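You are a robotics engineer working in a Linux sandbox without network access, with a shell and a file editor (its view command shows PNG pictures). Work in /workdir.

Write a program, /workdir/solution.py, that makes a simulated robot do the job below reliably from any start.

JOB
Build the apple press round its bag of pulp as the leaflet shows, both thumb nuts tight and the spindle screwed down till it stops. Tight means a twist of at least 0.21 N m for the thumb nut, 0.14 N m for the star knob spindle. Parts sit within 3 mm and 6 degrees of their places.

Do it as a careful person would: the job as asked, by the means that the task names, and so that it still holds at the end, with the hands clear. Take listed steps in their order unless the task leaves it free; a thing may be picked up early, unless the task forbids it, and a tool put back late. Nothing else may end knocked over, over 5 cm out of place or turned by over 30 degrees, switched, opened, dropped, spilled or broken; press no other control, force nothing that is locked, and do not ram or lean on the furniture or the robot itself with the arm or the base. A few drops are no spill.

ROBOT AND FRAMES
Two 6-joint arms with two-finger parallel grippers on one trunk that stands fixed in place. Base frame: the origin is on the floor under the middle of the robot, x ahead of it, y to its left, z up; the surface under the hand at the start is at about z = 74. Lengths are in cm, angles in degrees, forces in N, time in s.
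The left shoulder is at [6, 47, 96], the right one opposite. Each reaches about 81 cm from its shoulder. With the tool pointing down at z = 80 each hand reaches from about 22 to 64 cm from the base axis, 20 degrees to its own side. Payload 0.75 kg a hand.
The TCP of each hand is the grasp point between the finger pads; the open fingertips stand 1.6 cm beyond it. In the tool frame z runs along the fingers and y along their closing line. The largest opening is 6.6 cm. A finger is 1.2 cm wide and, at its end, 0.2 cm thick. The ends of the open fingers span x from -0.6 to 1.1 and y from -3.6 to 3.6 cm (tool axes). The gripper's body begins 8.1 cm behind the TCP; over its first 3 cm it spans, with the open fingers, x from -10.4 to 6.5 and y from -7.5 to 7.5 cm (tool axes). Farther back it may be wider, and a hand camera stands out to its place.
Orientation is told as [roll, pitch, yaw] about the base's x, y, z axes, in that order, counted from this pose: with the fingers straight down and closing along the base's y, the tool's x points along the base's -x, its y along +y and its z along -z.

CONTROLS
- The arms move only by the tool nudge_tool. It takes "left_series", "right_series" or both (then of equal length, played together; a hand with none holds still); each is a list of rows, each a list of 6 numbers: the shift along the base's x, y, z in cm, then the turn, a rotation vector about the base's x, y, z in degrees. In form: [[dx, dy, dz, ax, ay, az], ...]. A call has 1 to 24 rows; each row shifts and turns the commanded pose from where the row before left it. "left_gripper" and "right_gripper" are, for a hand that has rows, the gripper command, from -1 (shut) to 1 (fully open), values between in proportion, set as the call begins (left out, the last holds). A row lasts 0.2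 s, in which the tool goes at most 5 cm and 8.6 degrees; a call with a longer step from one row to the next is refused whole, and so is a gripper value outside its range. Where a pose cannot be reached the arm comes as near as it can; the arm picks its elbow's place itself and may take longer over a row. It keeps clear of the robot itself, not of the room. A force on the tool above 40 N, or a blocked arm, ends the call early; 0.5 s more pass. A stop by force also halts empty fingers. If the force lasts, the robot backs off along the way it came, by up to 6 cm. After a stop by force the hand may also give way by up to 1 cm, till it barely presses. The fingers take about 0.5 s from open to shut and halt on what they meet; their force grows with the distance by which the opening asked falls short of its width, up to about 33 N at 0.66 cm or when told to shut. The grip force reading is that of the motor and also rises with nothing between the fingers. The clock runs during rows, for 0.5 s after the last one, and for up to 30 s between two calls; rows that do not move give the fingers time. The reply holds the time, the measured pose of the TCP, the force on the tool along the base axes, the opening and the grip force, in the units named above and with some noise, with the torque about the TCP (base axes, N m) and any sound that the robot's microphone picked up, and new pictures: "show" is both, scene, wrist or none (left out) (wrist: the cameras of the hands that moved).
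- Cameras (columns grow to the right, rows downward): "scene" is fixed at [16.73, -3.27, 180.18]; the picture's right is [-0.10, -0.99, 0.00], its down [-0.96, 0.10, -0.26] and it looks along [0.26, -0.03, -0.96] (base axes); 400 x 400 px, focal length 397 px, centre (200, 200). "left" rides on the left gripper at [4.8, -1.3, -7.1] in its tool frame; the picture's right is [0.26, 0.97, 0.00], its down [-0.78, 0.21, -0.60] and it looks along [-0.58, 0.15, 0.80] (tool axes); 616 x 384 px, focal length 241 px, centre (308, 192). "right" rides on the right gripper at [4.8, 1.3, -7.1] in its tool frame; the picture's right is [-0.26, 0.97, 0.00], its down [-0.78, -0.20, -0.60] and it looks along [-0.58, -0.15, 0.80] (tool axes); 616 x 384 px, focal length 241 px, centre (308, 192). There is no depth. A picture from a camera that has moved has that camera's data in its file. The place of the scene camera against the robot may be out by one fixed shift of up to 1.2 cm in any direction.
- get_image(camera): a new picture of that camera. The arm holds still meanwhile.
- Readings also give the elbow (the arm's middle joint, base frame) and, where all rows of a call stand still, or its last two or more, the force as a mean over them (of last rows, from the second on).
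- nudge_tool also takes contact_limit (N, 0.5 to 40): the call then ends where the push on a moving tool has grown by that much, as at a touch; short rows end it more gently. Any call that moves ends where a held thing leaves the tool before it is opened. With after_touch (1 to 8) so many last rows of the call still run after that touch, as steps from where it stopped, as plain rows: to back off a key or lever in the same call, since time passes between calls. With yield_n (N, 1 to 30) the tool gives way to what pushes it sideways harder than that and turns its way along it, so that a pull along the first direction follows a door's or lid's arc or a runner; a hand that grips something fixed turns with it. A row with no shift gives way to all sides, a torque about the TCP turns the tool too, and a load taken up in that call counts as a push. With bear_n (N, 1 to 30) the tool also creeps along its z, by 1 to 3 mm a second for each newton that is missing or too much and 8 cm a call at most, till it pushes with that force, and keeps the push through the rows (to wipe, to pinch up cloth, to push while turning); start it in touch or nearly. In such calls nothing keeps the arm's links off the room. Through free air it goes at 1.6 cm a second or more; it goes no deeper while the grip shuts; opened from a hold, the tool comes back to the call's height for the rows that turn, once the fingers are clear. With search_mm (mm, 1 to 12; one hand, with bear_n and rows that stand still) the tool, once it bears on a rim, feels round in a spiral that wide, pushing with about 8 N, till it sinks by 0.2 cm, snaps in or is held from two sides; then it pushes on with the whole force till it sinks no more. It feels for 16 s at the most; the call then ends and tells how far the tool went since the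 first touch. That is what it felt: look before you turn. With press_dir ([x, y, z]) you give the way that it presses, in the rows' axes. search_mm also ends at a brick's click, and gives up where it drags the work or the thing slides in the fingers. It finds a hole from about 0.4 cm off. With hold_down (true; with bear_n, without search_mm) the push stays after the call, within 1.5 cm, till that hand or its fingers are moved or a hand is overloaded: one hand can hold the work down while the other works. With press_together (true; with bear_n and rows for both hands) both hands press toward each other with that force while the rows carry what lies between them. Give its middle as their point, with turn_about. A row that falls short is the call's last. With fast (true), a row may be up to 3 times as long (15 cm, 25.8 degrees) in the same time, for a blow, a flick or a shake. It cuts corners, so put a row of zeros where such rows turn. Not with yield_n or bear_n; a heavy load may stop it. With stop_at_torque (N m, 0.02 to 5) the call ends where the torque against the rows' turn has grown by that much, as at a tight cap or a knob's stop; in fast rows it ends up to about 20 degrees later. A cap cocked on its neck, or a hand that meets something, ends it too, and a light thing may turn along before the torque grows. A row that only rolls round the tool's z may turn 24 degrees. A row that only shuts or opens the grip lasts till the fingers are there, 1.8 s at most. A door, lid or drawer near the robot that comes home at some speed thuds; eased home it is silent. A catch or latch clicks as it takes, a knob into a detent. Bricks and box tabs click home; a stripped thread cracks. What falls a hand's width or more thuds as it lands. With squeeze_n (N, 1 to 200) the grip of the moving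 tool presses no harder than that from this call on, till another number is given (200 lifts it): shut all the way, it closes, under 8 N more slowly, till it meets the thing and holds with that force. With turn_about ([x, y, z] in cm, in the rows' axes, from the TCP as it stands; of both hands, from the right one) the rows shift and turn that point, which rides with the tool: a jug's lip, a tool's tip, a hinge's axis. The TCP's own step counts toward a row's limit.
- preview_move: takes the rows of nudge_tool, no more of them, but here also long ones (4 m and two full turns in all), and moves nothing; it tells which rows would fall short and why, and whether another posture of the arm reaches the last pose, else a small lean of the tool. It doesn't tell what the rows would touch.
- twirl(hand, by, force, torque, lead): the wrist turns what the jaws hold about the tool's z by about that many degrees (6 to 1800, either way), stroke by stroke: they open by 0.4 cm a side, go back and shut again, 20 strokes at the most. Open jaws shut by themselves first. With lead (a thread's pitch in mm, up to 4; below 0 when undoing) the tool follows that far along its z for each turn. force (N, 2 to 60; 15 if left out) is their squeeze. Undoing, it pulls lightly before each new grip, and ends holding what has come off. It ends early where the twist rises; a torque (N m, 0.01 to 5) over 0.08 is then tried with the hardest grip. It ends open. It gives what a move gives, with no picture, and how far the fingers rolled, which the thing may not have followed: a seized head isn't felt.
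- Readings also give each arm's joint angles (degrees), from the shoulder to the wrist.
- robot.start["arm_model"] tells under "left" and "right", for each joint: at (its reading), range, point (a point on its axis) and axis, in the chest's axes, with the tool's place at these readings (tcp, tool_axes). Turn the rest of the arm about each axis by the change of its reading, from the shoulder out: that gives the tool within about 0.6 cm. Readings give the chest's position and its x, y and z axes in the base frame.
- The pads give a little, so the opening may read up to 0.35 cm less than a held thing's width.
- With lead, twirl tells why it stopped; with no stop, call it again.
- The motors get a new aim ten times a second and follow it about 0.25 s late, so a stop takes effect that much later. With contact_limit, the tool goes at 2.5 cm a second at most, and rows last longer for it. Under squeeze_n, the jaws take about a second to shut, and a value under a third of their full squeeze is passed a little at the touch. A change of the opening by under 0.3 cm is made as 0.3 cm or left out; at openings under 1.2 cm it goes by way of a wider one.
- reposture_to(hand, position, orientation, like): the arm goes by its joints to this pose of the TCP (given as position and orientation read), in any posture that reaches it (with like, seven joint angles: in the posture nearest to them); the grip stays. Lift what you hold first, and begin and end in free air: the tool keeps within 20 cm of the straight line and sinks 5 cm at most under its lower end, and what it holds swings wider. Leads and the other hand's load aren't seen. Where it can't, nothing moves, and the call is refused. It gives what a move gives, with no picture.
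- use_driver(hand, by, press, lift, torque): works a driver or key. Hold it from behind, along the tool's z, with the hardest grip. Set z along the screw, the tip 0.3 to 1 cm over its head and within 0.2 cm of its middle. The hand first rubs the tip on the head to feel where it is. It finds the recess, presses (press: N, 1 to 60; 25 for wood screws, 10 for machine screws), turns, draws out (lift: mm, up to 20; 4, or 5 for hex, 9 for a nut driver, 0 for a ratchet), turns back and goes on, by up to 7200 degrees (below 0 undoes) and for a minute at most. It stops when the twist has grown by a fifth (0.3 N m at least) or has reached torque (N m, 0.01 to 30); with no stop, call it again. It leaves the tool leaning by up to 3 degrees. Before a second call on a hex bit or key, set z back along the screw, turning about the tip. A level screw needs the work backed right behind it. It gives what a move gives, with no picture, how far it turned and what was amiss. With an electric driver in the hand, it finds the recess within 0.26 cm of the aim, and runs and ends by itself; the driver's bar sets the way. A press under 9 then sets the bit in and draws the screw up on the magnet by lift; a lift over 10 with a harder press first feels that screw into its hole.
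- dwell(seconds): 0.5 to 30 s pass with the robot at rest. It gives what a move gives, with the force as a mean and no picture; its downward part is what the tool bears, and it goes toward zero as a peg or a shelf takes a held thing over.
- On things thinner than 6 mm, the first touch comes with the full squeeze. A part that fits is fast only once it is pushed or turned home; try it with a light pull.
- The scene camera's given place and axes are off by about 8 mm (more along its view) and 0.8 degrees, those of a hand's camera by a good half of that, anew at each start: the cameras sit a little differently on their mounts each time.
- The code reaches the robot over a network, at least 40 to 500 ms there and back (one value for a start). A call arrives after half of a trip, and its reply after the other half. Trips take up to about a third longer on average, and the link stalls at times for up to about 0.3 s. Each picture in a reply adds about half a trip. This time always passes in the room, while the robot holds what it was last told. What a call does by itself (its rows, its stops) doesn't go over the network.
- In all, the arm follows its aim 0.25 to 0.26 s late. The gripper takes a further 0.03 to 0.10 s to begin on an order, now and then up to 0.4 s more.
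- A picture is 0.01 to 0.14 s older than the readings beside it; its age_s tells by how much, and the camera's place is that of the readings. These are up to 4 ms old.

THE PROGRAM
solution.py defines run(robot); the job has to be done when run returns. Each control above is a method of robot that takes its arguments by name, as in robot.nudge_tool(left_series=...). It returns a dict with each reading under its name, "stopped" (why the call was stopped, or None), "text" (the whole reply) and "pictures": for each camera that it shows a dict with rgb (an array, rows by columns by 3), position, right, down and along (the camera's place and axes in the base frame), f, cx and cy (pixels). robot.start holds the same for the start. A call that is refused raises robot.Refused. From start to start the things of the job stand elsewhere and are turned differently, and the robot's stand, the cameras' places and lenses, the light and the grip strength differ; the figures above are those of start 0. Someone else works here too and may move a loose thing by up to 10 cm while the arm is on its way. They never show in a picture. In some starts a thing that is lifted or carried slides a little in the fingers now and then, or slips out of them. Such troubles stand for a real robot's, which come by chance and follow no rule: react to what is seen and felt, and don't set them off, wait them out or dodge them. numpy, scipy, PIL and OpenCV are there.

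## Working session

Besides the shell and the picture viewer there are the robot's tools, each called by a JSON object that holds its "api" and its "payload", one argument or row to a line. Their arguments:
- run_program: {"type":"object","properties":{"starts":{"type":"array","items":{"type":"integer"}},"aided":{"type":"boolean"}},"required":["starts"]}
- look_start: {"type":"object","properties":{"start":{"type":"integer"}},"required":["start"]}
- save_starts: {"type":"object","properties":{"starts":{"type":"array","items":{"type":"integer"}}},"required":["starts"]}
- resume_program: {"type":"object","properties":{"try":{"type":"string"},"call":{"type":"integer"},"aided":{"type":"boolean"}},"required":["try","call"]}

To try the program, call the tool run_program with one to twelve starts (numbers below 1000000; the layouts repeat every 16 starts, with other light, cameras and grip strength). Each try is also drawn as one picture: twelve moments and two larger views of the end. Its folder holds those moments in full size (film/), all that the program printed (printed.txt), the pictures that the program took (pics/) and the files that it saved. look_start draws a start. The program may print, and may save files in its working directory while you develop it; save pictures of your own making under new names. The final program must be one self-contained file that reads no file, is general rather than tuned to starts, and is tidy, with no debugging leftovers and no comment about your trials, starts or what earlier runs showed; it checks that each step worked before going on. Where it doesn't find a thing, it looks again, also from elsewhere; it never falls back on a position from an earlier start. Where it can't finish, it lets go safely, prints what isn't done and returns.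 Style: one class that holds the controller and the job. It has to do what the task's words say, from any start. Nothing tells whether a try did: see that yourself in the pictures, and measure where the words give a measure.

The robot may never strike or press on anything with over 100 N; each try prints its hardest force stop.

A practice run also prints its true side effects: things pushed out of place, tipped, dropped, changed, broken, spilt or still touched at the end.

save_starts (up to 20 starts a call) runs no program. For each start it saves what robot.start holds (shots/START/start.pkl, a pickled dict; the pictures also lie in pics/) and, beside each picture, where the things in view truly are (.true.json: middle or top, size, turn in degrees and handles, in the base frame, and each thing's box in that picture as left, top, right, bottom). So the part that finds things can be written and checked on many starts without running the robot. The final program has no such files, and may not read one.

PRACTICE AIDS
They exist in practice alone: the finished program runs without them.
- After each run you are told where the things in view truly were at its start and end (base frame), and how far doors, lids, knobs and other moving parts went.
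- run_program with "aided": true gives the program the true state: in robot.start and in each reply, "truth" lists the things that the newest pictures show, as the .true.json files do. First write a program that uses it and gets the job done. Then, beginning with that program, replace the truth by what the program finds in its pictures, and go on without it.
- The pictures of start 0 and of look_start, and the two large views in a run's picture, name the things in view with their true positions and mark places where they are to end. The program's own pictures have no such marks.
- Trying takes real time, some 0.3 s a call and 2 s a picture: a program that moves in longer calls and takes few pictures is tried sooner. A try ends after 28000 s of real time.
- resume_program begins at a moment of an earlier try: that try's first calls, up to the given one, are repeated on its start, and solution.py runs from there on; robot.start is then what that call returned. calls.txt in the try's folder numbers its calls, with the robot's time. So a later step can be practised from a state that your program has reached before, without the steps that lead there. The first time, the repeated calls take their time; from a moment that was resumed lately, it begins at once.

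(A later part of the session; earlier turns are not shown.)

{"api": "run_program", "payload": {
  "starts": [33,35,36,37,38,39,42,43,45,47]
}}

```text
start 33: the program ran to its end; ended at 2516 s after 1311 calls; force stops 0; side effects: none; picture: runs/040_start33/film.png
truly, at the start (base frame, cm): stave middle [56.5, 36.0, 79.1], turned -90.0 degrees; stave middle [56.5, 30.2, 79.1], turned -90.0 degrees; stave middle [56.5, 24.4, 79.1], turned -90.0 degrees; stave middle [56.5, 18.6, 79.1], turned -90.0 degrees; stave middle [48.0, 36.0, 79.1], turned -90.0 degrees; stave middle [48.0, 30.2, 79.1], turned -90.0 degrees; stave middle [48.0, 24.4, 79.1], turned -90.0 degrees; stave middle [48.0, 18.6, 79.1], turned -90.0 degrees; stave middle [39.5, 36.0, 79.1], turned -90.0 degrees; stave middle [39.5, 30.2, 79.1], turned -90.0 degrees; steel hoop middle [38.5, -19.5, 75.8], turned -90.0 degrees; apple pulp bag middle [36.6, -33.9, 78.9], turned -48.0 degrees; pressing plate middle [50.5, -17.0, 76.8], turned -90.0 degrees; cross beam middle [58.5, -24.0, 76.9], turned -90.0 degrees; black sleeve middle [34.3, 20.4, 76.7], turned -57.0 degrees; black sleeve middle [52.4, 18.6, 76.7], turned 25.0 degrees
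truly, at the end (base frame, cm): stave middle [51.0, -2.2, 81.7], turned -144.0 degrees; stave middle [47.9, -3.2, 81.7], turned 0.0 degrees; stave middle [47.9, 7.4, 81.7], turned 0.0 degrees; stave middle [44.8, -2.1, 81.7], turned -36.0 degrees; stave middle [44.7, 6.4, 81.7], turned 36.0 degrees; stave middle [42.9, 0.5, 81.7], turned -72.0 degrees; stave middle [42.9, 3.7, 81.7], turned -107.0 degrees; steel hoop middle [47.8, 2.1, 85.5], turned -164.0 degrees; apple pulp bag middle [48.0, 2.1, 81.5], turned -138.0 degrees; pressing plate middle [48.0, 2.1, 85.2], turned -98.0 degrees; cross beam middle [47.8, 2.0, 90.1], turned -90.0 degrees; black sleeve middle [47.9, -7.7, 87.5], turned 67.0 degrees; thumb nut middle [47.9, 11.9, 91.7], turned 148.0 degrees; thumb nut middle [47.9, -7.7, 91.7], turned -168.0 degrees; star knob spindle middle [47.8, 2.0, 90.9], turned -160.0 degrees
the nut isn't where it was; trying again
The press is built, the nuts are tight and the spindle is screwed down.

start 35: the program ran to its end; ended at 2535 s after 1442 calls; force stops 0; side effects: none; picture: runs/040_start35/film.png
truly, at the start (base frame, cm): stave middle [56.5, 26.0, 79.1], turned -90.0 degrees; stave middle [56.5, 20.2, 79.1], turned -90.0 degrees; stave middle [56.5, 14.4, 79.1], turned -90.0 degrees; stave middle [56.5, 8.6, 79.1], turned -90.0 degrees; stave middle [48.0, 26.0, 79.1], turned -90.0 degrees; stave middle [48.0, 20.2, 79.1], turned -90.0 degrees; stave middle [48.0, 14.4, 79.1], turned -90.0 degrees; stave middle [48.0, 8.6, 79.1], turned -90.0 degrees; stave middle [39.5, 26.0, 79.1], turned -90.0 degrees; stave middle [39.5, 20.2, 79.1], turned -90.0 degrees; steel hoop middle [38.5, -29.5, 75.8], turned -90.0 degrees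; apple pulp bag middle [36.9, -51.9, 78.0], turned 19.0 degrees; pressing plate middle [50.5, -27.0, 76.8], turned -90.0 degrees; cross beam middle [58.5, -34.0, 76.9], turned -90.0 degrees; black sleeve middle [33.3, -0.2, 76.7], turned -68.0 degrees; black sleeve middle [61.5, 4.3, 76.7], turned -130.0 degrees
truly, at the end (base frame, cm): stave middle [53.0, -9.6, 81.7], turned -108.0 degrees; stave middle [53.0, -6.4, 81.7], turned -72.0 degrees; stave middle [51.1, -12.3, 81.7], turned -144.0 degrees; stave middle [51.1, -3.7, 81.7], turned -36.0 degrees; stave middle [48.0, -13.3, 81.7], turned 180.0 degrees; stave middle [48.0, -2.7, 81.7], turned -2.0 degrees; stave middle [44.9, -12.2, 81.7], turned -36.0 degrees; stave middle [45.0, -3.7, 81.7], turned -144.0 degrees; stave middle [43.0, -9.6, 81.7], turned -71.0 degrees; stave middle [43.0, -6.3, 81.7], turned 72.0 degrees; steel hoop middle [48.1, -8.0, 85.5], turned -34.0 degrees; apple pulp bag middle [48.1, -7.8, 81.5], turned 49.0 degrees; pressing plate middle [48.1, -8.0, 85.2], turned -77.0 degrees; cross beam middle [48.0, -8.0, 90.1], turned -90.0 degrees; black sleeve middle [48.0, 1.9, 87.5], turned -110.0 degrees; thumb nut middle [48.0, 1.8, 91.7], turned 151.0 degrees
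the spindle isn't where it was; trying again
The press is built, the nuts are tight and the spindle is screwed down.

start 36: the program ran to its end; ended at 706 s after 343 calls; force stops 0; side effects: press stave2 on the floor; picture: runs/040_start36/film.png
truly, at the start (base frame, cm): stave middle [61.5, 31.0, 79.1], turned -90.0 degrees; stave middle [61.5, 25.2, 79.1], turned -90.0 degrees; stave middle [61.5, 19.4, 79.1], turned -90.0 degrees; stave middle [61.5, 13.6, 79.1], turned -90.0 degrees; stave middle [53.0, 31.0, 79.1], turned -90.0 degrees; stave middle [53.0, 25.2, 79.1], turned -90.0 degrees; stave middle [53.0, 19.4, 79.1], turned -90.0 degrees; stave middle [53.0, 13.6, 79.1], turned -90.0 degrees; stave middle [44.5, 31.0, 79.1], turned -90.0 degrees; stave middle [44.5, 25.2, 79.1], turned -90.0 degrees; steel hoop middle [38.7, -25.7, 75.8], turned -170.0 degrees; apple pulp bag middle [41.8, -39.4, 78.9], turned 6.0 degrees; pressing plate middle [55.5, -22.0, 76.8], turned -90.0 degrees; cross beam middle [63.5, -29.0, 76.9], turned -90.0 degrees; black sleeve middle [32.7, 4.8, 74.8], turned 89.0 degrees; black sleeve middle [36.3, 32.9, 76.7], turned -111.0 degrees
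truly, at the end (base frame, cm): stave middle [58.1, -4.7, 81.7], turned -108.0 degrees; stave middle [58.0, -1.3, 81.7], turned -72.0 degrees; stave middle [61.5, 13.6, 79.1], turned -90.0 degrees; stave middle [53.0, 31.0, 79.1], turned -90.0 degrees; stave middle [53.0, 25.2, 79.1], turned -90.0 degrees; stave middle [53.0, 19.4, 79.1], turned -90.0 degrees; stave middle [53.0, 13.6, 79.1], turned -90.0 degrees; stave middle [44.5, 31.0, 79.1], turned -90.0 degrees; stave middle [44.5, 25.2, 79.1], turned -90.0 degrees; steel hoop middle [38.7, -25.7, 75.8], turned -170.0 degrees; apple pulp bag middle [41.8, -39.4, 78.9], turned 6.0 degrees; pressing plate middle [55.5, -22.0, 76.8], turned -90.0 degrees; cross beam middle [63.5, -29.0, 76.9], turned -90.0 degrees; black sleeve middle [32.7, 4.8, 74.8], turned 89.0 degrees; black sleeve middle [36.3, 32.9, 76.7], turned -111.0 degrees; thumb nut middle [38.0, 29.0, 75.7], turned -90.0 degrees
the left arm stopped short: stopped in row 6 (left hand): the held thing left the tool; the commanded pose is now the measured one; trying again
Stopped: the stave is nowhere to be seen. Not done: stave, stave, stave, stave, stave, stave, stave, stave, hoop, bag, plate, sleeve, sleeve, beam, nut, nut, spindle.

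start 37: the program ran to its end; ended at 3032 s after 1510 calls; force stops 0; side effects: none; picture: runs/040_start37/film.png
truly, at the start (base frame, cm): stave middle [61.5, 26.0, 79.1], turned -90.0 degrees; stave middle [61.5, 20.2, 79.1], turned -90.0 degrees; stave middle [61.5, 14.4, 79.1], turned -90.0 degrees; stave middle [61.5, 8.6, 79.1], turned -90.0 degrees; stave middle [53.0, 26.0, 79.1], turned -90.0 degrees; stave middle [53.0, 20.2, 79.1], turned -90.0 degrees; stave middle [53.0, 14.4, 79.1], turned -90.0 degrees; stave middle [53.0, 8.6, 79.1], turned -90.0 degrees; stave middle [44.5, 26.0, 79.1], turned -90.0 degrees; stave middle [44.5, 20.2, 79.1], turned -90.0 degrees; steel hoop middle [41.9, -34.0, 75.8], turned -177.0 degrees; apple pulp bag middle [42.6, -52.1, 78.0], turned -40.0 degrees; pressing plate middle [55.5, -27.0, 76.8], turned -90.0 degrees; cross beam middle [63.5, -34.0, 76.9], turned -90.0 degrees; black sleeve middle [39.9, 5.1, 76.7], turned 156.0 degrees; black sleeve middle [69.8, 20.5, 74.8], turned 91.0 degrees
truly, at the end (base frame, cm): stave middle [57.6, -9.4, 81.8], turned -108.0 degrees; stave middle [49.8, -12.2, 81.7], turned -35.0 degrees; stave middle [47.9, -9.6, 81.7], turned -71.0 degrees; stave middle [47.5, -6.2, 81.8], turned -108.0 degrees; steel hoop middle [52.2, -7.5, 85.5], turned 115.0 degrees; apple pulp bag middle [52.6, -7.8, 81.5], turned 77.0 degrees; pressing plate middle [52.7, -7.8, 85.2], turned -79.0 degrees; cross beam middle [52.8, -8.0, 90.1], turned -90.0 degrees; thumb nut middle [52.9, 1.9, 91.7], turned 34.0 degrees; thumb nut middle [52.9, -17.7, 91.7], turned 162.0 degrees; star knob spindle middle [52.8, -8.0, 90.9], turned 132.0 degrees
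The press is built, the nuts are tight and the spindle is screwed down.

start 38: the program ran to its end; ended at 2618 s after 1285 calls; force stops 0; side effects: none; picture: runs/040_start38/film.png
truly, at the start (base frame, cm): stave middle [56.5, 36.0, 79.1], turned -90.0 degrees; stave middle [56.5, 30.2, 79.1], turned -90.0 degrees; stave middle [56.5, 24.4, 79.1], turned -90.0 degrees; stave middle [56.5, 18.6, 79.1], turned -90.0 degrees; stave middle [48.0, 36.0, 79.1], turned -90.0 degrees; stave middle [48.0, 30.2, 79.1], turned -90.0 degrees; stave middle [48.0, 24.4, 79.1], turned -90.0 degrees; stave middle [48.0, 18.6, 79.1], turned -90.0 degrees; stave middle [39.5, 36.0, 79.1], turned -90.0 degrees; stave middle [39.5, 30.2, 79.1], turned -90.0 degrees; steel hoop middle [38.5, -19.5, 75.8], turned -90.0 degrees; apple pulp bag middle [40.9, -36.0, 78.9], turned 93.0 degrees; pressing plate middle [50.5, -17.0, 76.8], turned -90.0 degrees; cross beam middle [58.5, -24.0, 76.9], turned -90.0 degrees; black sleeve middle [31.6, 43.5, 74.8], turned 180.0 degrees; black sleeve middle [40.6, 24.6, 76.7], turned -166.0 degrees
truly, at the end (base frame, cm): stave middle [51.0, -2.3, 81.7], turned -144.0 degrees; stave middle [47.9, -3.3, 81.7], turned -1.0 degrees; stave middle [44.8, -2.3, 81.7], turned -36.0 degrees; stave middle [42.9, 0.4, 81.7], turned -72.0 degrees; stave middle [42.9, 3.6, 81.7], turned -108.0 degrees; steel hoop middle [47.9, 2.0, 85.5], turned 169.0 degrees; apple pulp bag middle [47.9, 2.0, 81.5], turned 174.0 degrees; pressing plate middle [48.0, 2.2, 85.2], turned -100.0 degrees; cross beam middle [48.0, 2.0, 90.1], turned -90.0 degrees; black sleeve middle [47.9, -7.8, 87.5], turned -92.0 degrees; thumb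 nut middle [48.0, 11.8, 91.7], turned 91.0 degrees; thumb nut middle [47.9, -7.8, 91.7], turned -37.0 degrees; star knob spindle middle [48.0, 2.0, 90.9], turned 79.0 degrees
the bag isn't where it was; trying again
The press is built, the nuts are tight and the spindle is screwed down.

start 39: the program ran to its end; ended at 2725 s after 1438 calls; force stops 0; side effects: none; picture: runs/040_start39/film.png
truly, at the start (base frame, cm): stave middle [56.5, 26.0, 79.1], turned -90.0 degrees; stave middle [56.5, 20.2, 79.1], turned -90.0 degrees; stave middle [56.5, 14.4, 79.1], turned -90.0 degrees; stave middle [56.5, 8.6, 79.1], turned -90.0 degrees; stave middle [48.0, 26.0, 79.1], turned -90.0 degrees; stave middle [48.0, 20.2, 79.1], turned -90.0 degrees; stave middle [48.0, 14.4, 79.1], turned -90.0 degrees; stave middle [48.0, 8.6, 79.1], turned -90.0 degrees; stave middle [39.5, 26.0, 79.1], turned -90.0 degrees; stave middle [39.5, 20.2, 79.1], turned -90.0 degrees; steel hoop middle [38.5, -29.5, 75.8], turned -90.0 degrees; apple pulp bag middle [37.6, -44.3, 78.9], turned -105.0 degrees; pressing plate middle [50.5, -27.0, 76.8], turned -90.0 degrees; cross beam middle [58.5, -34.0, 76.9], turned -90.0 degrees; black sleeve middle [34.0, -4.1, 76.7], turned 98.0 degrees; black sleeve middle [29.0, -17.9, 75.8], turned -171.0 degrees
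truly, at the end (base frame, cm): stave middle [53.0, -9.6, 81.7], turned -108.0 degrees; stave middle [53.0, -6.4, 81.7], turned -72.0 degrees; stave middle [51.1, -12.3, 81.7], turned -144.0 degrees; stave middle [51.1, -3.7, 81.7], turned -36.0 degrees; stave middle [47.9, -13.2, 81.7], turned 179.0 degrees; stave middle [48.0, -2.6, 81.7], turned 0.0 degrees; stave middle [44.9, -12.3, 81.7], turned -37.0 degrees; stave middle [44.9, -3.7, 81.7], turned -143.0 degrees; stave middle [43.0, -9.7, 81.7], turned -72.0 degrees; stave middle [42.9, -6.3, 81.7], turned 72.0 degrees; steel hoop middle [47.9, -7.9, 85.5], turned -52.0 degrees; apple pulp bag middle [48.1, -8.0, 81.5], turned -115.0 degrees; pressing plate middle [47.9, -7.9, 85.2], turned -70.0 degrees; cross beam middle [47.9, -8.0, 90.1], turned -90.0 degrees; black sleeve middle [48.0, 1.7, 87.5], turned 87.0 degrees; thumb nut middle [48.0, 1.8, 91.7], turned 25.0 degrees
The press is built, the nuts are tight and the spindle is screwed down.

start 42: the program ran to its end; ended at 2391 s after 1492 calls; force stops 0; side effects: none; picture: runs/040_start42/film.png
truly, at the start (base frame, cm): stave middle [61.5, 31.0, 79.1], turned -90.0 degrees; stave middle [61.5, 25.2, 79.1], turned -90.0 degrees; stave middle [61.5, 19.4, 79.1], turned -90.0 degrees; stave middle [61.5, 13.6, 79.1], turned -90.0 degrees; stave middle [53.0, 31.0, 79.1], turned -90.0 degrees; stave middle [53.0, 25.2, 79.1], turned -90.0 degrees; stave middle [53.0, 19.4, 79.1], turned -90.0 degrees; stave middle [53.0, 13.6, 79.1], turned -90.0 degrees; stave middle [44.5, 31.0, 79.1], turned -90.0 degrees; stave middle [44.5, 25.2, 79.1], turned -90.0 degrees; steel hoop middle [43.5, -24.5, 75.8], turned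 -90.0 degrees; apple pulp bag middle [44.6, -44.0, 78.6], turned 151.0 degrees; pressing plate middle [55.5, -22.0, 76.8], turned -90.0 degrees; cross beam middle [63.5, -29.0, 76.9], turned -90.0 degrees; black sleeve middle [37.6, 16.4, 76.7], turned 89.0 degrees; black sleeve middle [32.9, 12.1, 74.8], turned -86.0 degrees
truly, at the end (base frame, cm): stave middle [57.9, -4.7, 81.7], turned -108.0 degrees; stave middle [57.9, -1.4, 81.7], turned -72.0 degrees; stave middle [56.0, -7.3, 81.7], turned -145.0 degrees; stave middle [49.8, -7.3, 81.7], turned -36.0 degrees; stave middle [47.9, -4.7, 81.7], turned -72.0 degrees; stave middle [47.9, -1.4, 81.7], turned 70.0 degrees; steel hoop middle [52.7, -3.0, 85.5], turned 0.0 degrees; apple pulp bag middle [52.7, -2.9, 81.5], turned -99.0 degrees; pressing plate middle [52.7, -3.0, 85.2], turned -132.0 degrees; cross beam middle [52.8, -3.0, 90.1], turned -90.0 degrees; thumb nut middle [52.9, 6.8, 91.7], turned 53.0 degrees; thumb nut middle [52.9, -12.8, 91.7], turned 158.0 degrees; star knob spindle middle [52.8, -3.0, 90.9], turned 150.0 degrees
the stave isn't where it was; trying again
the stave has slid in the fingers; trying again
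the stave has slid in the fingers; trying again
The press is built, the nuts are tight and the spindle is screwed down.

start 43: the program ran to its end; ended at 1128 s after 690 calls; force stops 0; side effects: none; picture: runs/040_start43/film.png
truly, at the start (base frame, cm): stave middle [61.5, 31.0, 79.1], turned -90.0 degrees; stave middle [61.5, 25.2, 79.1], turned -90.0 degrees; stave middle [61.5, 19.4, 79.1], turned -90.0 degrees; stave middle [61.5, 13.6, 79.1], turned -90.0 degrees; stave middle [53.0, 31.0, 79.1], turned -90.0 degrees; stave middle [53.0, 25.2, 79.1], turned -90.0 degrees; stave middle [53.0, 19.4, 79.1], turned -90.0 degrees; stave middle [53.0, 13.6, 79.1], turned -90.0 degrees; stave middle [44.5, 31.0, 79.1], turned -90.0 degrees; stave middle [44.5, 25.2, 79.1], turned -90.0 degrees; steel hoop middle [43.5, -24.5, 75.8], turned -90.0 degrees; apple pulp bag middle [39.5, -40.8, 78.9], turned -81.0 degrees; pressing plate middle [55.5, -22.0, 76.8], turned -90.0 degrees; cross beam middle [63.5, -29.0, 76.9], turned -90.0 degrees; black sleeve middle [47.9, 18.5, 76.7], turned 150.0 degrees; black sleeve middle [64.1, 26.6, 76.7], turned -179.0 degrees
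truly, at the end (base frame, cm): stave middle [58.4, -4.8, 81.8], turned -108.0 degrees; stave middle [58.0, -1.4, 81.7], turned -72.0 degrees; stave middle [56.1, -7.3, 81.7], turned -144.0 degrees; stave middle [56.1, 1.3, 81.7], turned -36.0 degrees; stave middle [53.0, -8.3, 81.7], turned -178.0 degrees; stave middle [53.0, 2.2, 81.7], turned 0.0 degrees; stave middle [49.8, -7.3, 81.7], turned -37.0 degrees; stave middle [49.9, 1.3, 81.7], turned -144.0 degrees; stave middle [47.9, -4.6, 81.7], turned -71.0 degrees; stave middle [47.9, -1.3, 81.7], turned -108.0 degrees; steel hoop middle [43.5, -24.5, 75.8], turned -90.0 degrees; apple pulp bag middle [39.5, -40.8, 78.9], turned -81.0 degrees; pressing plate middle [55.5, -22.0, 76.8], turned -90.0 degrees; cross beam middle [63.5, -29.0, 76.9], turned -90.0 degrees; black sleeve middle [47.9, 18.5, 76.7], turned 149.0 degrees; black sleeve middle [64.1, 26.6, 76.7], turned -179.0 degrees
the stave has slid in the fingers; trying again
the stave doesn't go in; trying again
neither hand can take the stave to its place; trying again
neither hand can take the stave to its place; trying again
neither hand can take the stave to its place; trying again
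neither hand can take the stave to its place; trying again
neither hand can take the stave to its place; trying again
neither hand can take the stave to its place; trying again
neither hand can take the stave to its place; trying again
neither hand can take the stave to its place; trying again
neither hand can take the stave to its place; trying again
neither hand can take the stave to its place; trying again
neither hand can take the stave to its place; trying again
neither hand can take the stave to its place; trying again
Stopped: the stave won't go into its place. Not done: hoop, bag, plate, sleeve, sleeve, beam, nut, nut, spindle.

start 45: the program ran to its end; ended at 2559 s after 1556 calls; force stops 0; side effects: none; picture: runs/040_start45/film.png
truly, at the start (base frame, cm): stave middle [61.5, 26.0, 79.1], turned -90.0 degrees; stave middle [61.5, 20.2, 79.1], turned -90.0 degrees; stave middle [61.5, 14.4, 79.1], turned -90.0 degrees; stave middle [53.0, 26.0, 79.1], turned -90.0 degrees; stave middle [53.0, 20.2, 79.1], turned -90.0 degrees; stave middle [53.0, 14.4, 79.1], turned -90.0 degrees; stave middle [53.0, 8.6, 79.1], turned -90.0 degrees; stave middle [44.5, 26.0, 79.1], turned -90.0 degrees; stave middle [44.5, 20.2, 79.1], turned -90.0 degrees; steel hoop middle [40.5, -33.1, 75.8], turned 76.0 degrees; apple pulp bag middle [43.1, -51.9, 78.0], turned 13.0 degrees; pressing plate middle [55.5, -27.0, 76.8], turned -90.0 degrees; cross beam middle [63.5, -34.0, 76.9], turned -90.0 degrees; black sleeve middle [35.9, -9.3, 76.7], turned 12.0 degrees; black sleeve middle [36.2, -3.1, 76.7], turned -68.0 degrees; thumb nut middle [38.0, 24.0, 75.7], turned -90.0 degrees
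truly, at the end (base frame, cm): stave middle [57.9, -9.5, 81.7], turned -107.0 degrees; stave middle [53.0, -13.2, 81.7], turned -179.0 degrees; stave middle [52.9, -2.7, 81.7], turned 1.0 degrees; stave middle [49.9, -12.2, 81.7], turned -36.0 degrees; stave middle [49.8, -3.7, 81.7], turned -143.0 degrees; stave middle [47.9, -9.7, 81.7], turned -71.0 degrees; stave middle [47.9, -6.4, 81.7], turned -107.0 degrees; steel hoop middle [52.8, -8.0, 85.5], turned -179.0 degrees; apple pulp bag middle [52.6, -7.9, 81.5], turned 173.0 degrees; pressing plate middle [52.4, -8.0, 85.2], turned -89.0 degrees; cross beam middle [52.9, -7.9, 90.1], turned -89.0 degrees; black sleeve middle [52.8, 1.9, 87.5], turned -17.0 degrees; thumb nut middle [52.8, 1.9, 91.7], turned -18.0 degrees; thumb nut middle [53.1, -17.7, 91.7], turned -19.0 degrees; star knob spindle middle [52.9, -7.9, 90.9], turned 53.0 degrees
the bag isn't where it was; trying again
The press is built, the nuts are tight and the spindle is screwed down.

start 47: the program ran to its end; ended at 2561 s after 1589 calls; force stops 0; side effects: none; picture: runs/040_start47/film.png
truly, at the start (base frame, cm): stave middle [56.5, 26.0, 79.1], turned -90.0 degrees; stave middle [56.5, 20.2, 79.1], turned -90.0 degrees; stave middle [56.5, 14.4, 79.1], turned -90.0 degrees; stave middle [56.5, 8.6, 79.1], turned -90.0 degrees; stave middle [48.0, 26.0, 79.1], turned -90.0 degrees; stave middle [48.0, 20.2, 79.1], turned -90.0 degrees; stave middle [48.0, 14.4, 79.1], turned -90.0 degrees; stave middle [48.0, 8.6, 79.1], turned -90.0 degrees; stave middle [39.5, 26.0, 79.1], turned -90.0 degrees; stave middle [39.5, 20.2, 79.1], turned -90.0 degrees; steel hoop middle [32.6, -34.0, 75.8], turned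 118.0 degrees; apple pulp bag middle [41.7, -52.4, 78.0], turned -157.0 degrees; pressing plate middle [50.5, -27.0, 76.8], turned -90.0 degrees; cross beam middle [58.5, -34.0, 76.9], turned -90.0 degrees; black sleeve middle [53.4, 14.0, 76.7], turned -106.0 degrees; black sleeve middle [35.3, -18.4, 76.7], turned 85.0 degrees
truly, at the end (base frame, cm): stave middle [51.1, -12.2, 81.7], turned -144.0 degrees; stave middle [47.9, -13.2, 81.7], turned 180.0 degrees; stave middle [48.0, -2.7, 81.7], turned -1.0 degrees; stave middle [44.9, -12.2, 81.7], turned -36.0 degrees; stave middle [44.9, -3.8, 81.7], turned -144.0 degrees; stave middle [42.9, -9.6, 81.7], turned -71.0 degrees; stave middle [43.0, -6.3, 81.7], turned 72.0 degrees; steel hoop middle [47.9, -7.8, 85.5], turned 179.0 degrees; apple pulp bag middle [48.0, -7.9, 81.5], turned -56.0 degrees; pressing plate middle [48.0, -7.9, 85.2], turned -68.0 degrees; cross beam middle [48.0, -8.0, 90.1], turned -90.0 degrees; black sleeve middle [48.0, 1.9, 87.5], turned -139.0 degrees; black sleeve middle [48.0, -17.7, 87.5], turned 31.0 degrees; thumb nut middle [48.0, 1.8, 91.7], turned -43.0 degrees; thumb nut middle [48.0, -17.8, 91.7], turned -170.0 degrees; star knob spindle middle [48.0, -8.0, 90.9], turned 79.0 degrees
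the nut isn't where it was; trying again
The press is built, the nuts are tight and the spindle is screwed down.
```

```bash
cd /workdir; ls; ls runs | tail -15; wc -l src/*.py press.py; cat build.sh; cat dev_solution.py; cat lf
```

```text
__pycache__
ba.py
build.sh
cal2.pkl
cal3.pkl
cal5.pkl
cal5.py
cal6.py
close.pkl
crop.py
data.py
dev.py
dev_solution.py
devrun.py
dist.py
eng.py
exp1.py
kin.py
lf
lg
mem.txt
mont.py
o1.txt
o2.txt
old
pics
plot.py
press.py
rr.py
runs
shapefit.py
shots
show.py
solution.py
src
src_035
st.py
start0
sv.py
t1.py
t10.py
t11.py
t12.py
t13.py
t14.py
t15.py
t16.py
t17.py
t18.py
t19.py
t2.py
t20.py
t21.py
t22.py
t23.py
t24.py
t25.py
t26.py
t27.py
t28.py
t3.py
t4.py
t5.py
t6.py
t7.py
t8.py
t9.py
v
v0.pkl
viz.py
036_start30
036_start31
037_start19
038_start19
039_start19
040_start33
040_start35
040_start36
040_start37
040_start38
040_start39
040_start42
040_start43
040_start45
040_start47
   284 src/a_geom.py
   153 src/b_vision.py
    93 src/c_arm.py
   158 src/d_kit.py
   418 src/e_ctl.py
   158 src/f_find.py
   154 src/g_fine.py
   208 src/h_hand.py
    98 src/i_screw.py
    97 src/j_job.py
  1821 press.py
  3642 total
#!/bin/bash
cd /workdir && cat src/[a-z]_*.py > press.py
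import sys; sys.path.insert(0,'/workdir')
from devrun import *
@guard
def run(robot):
    PressBuilder(Proxy(robot)).build()
#!/bin/bash
# lf RUN START FROMPATTERN [lines] [width]
d=$(ls -d /workdir/runs/$1*_start$2); awk "/$3/{f=1} f" $d/log.txt | grep -v "^  fix\|^  \[s" | cut -c1-${5:-170} | head -n ${4:-60}
```

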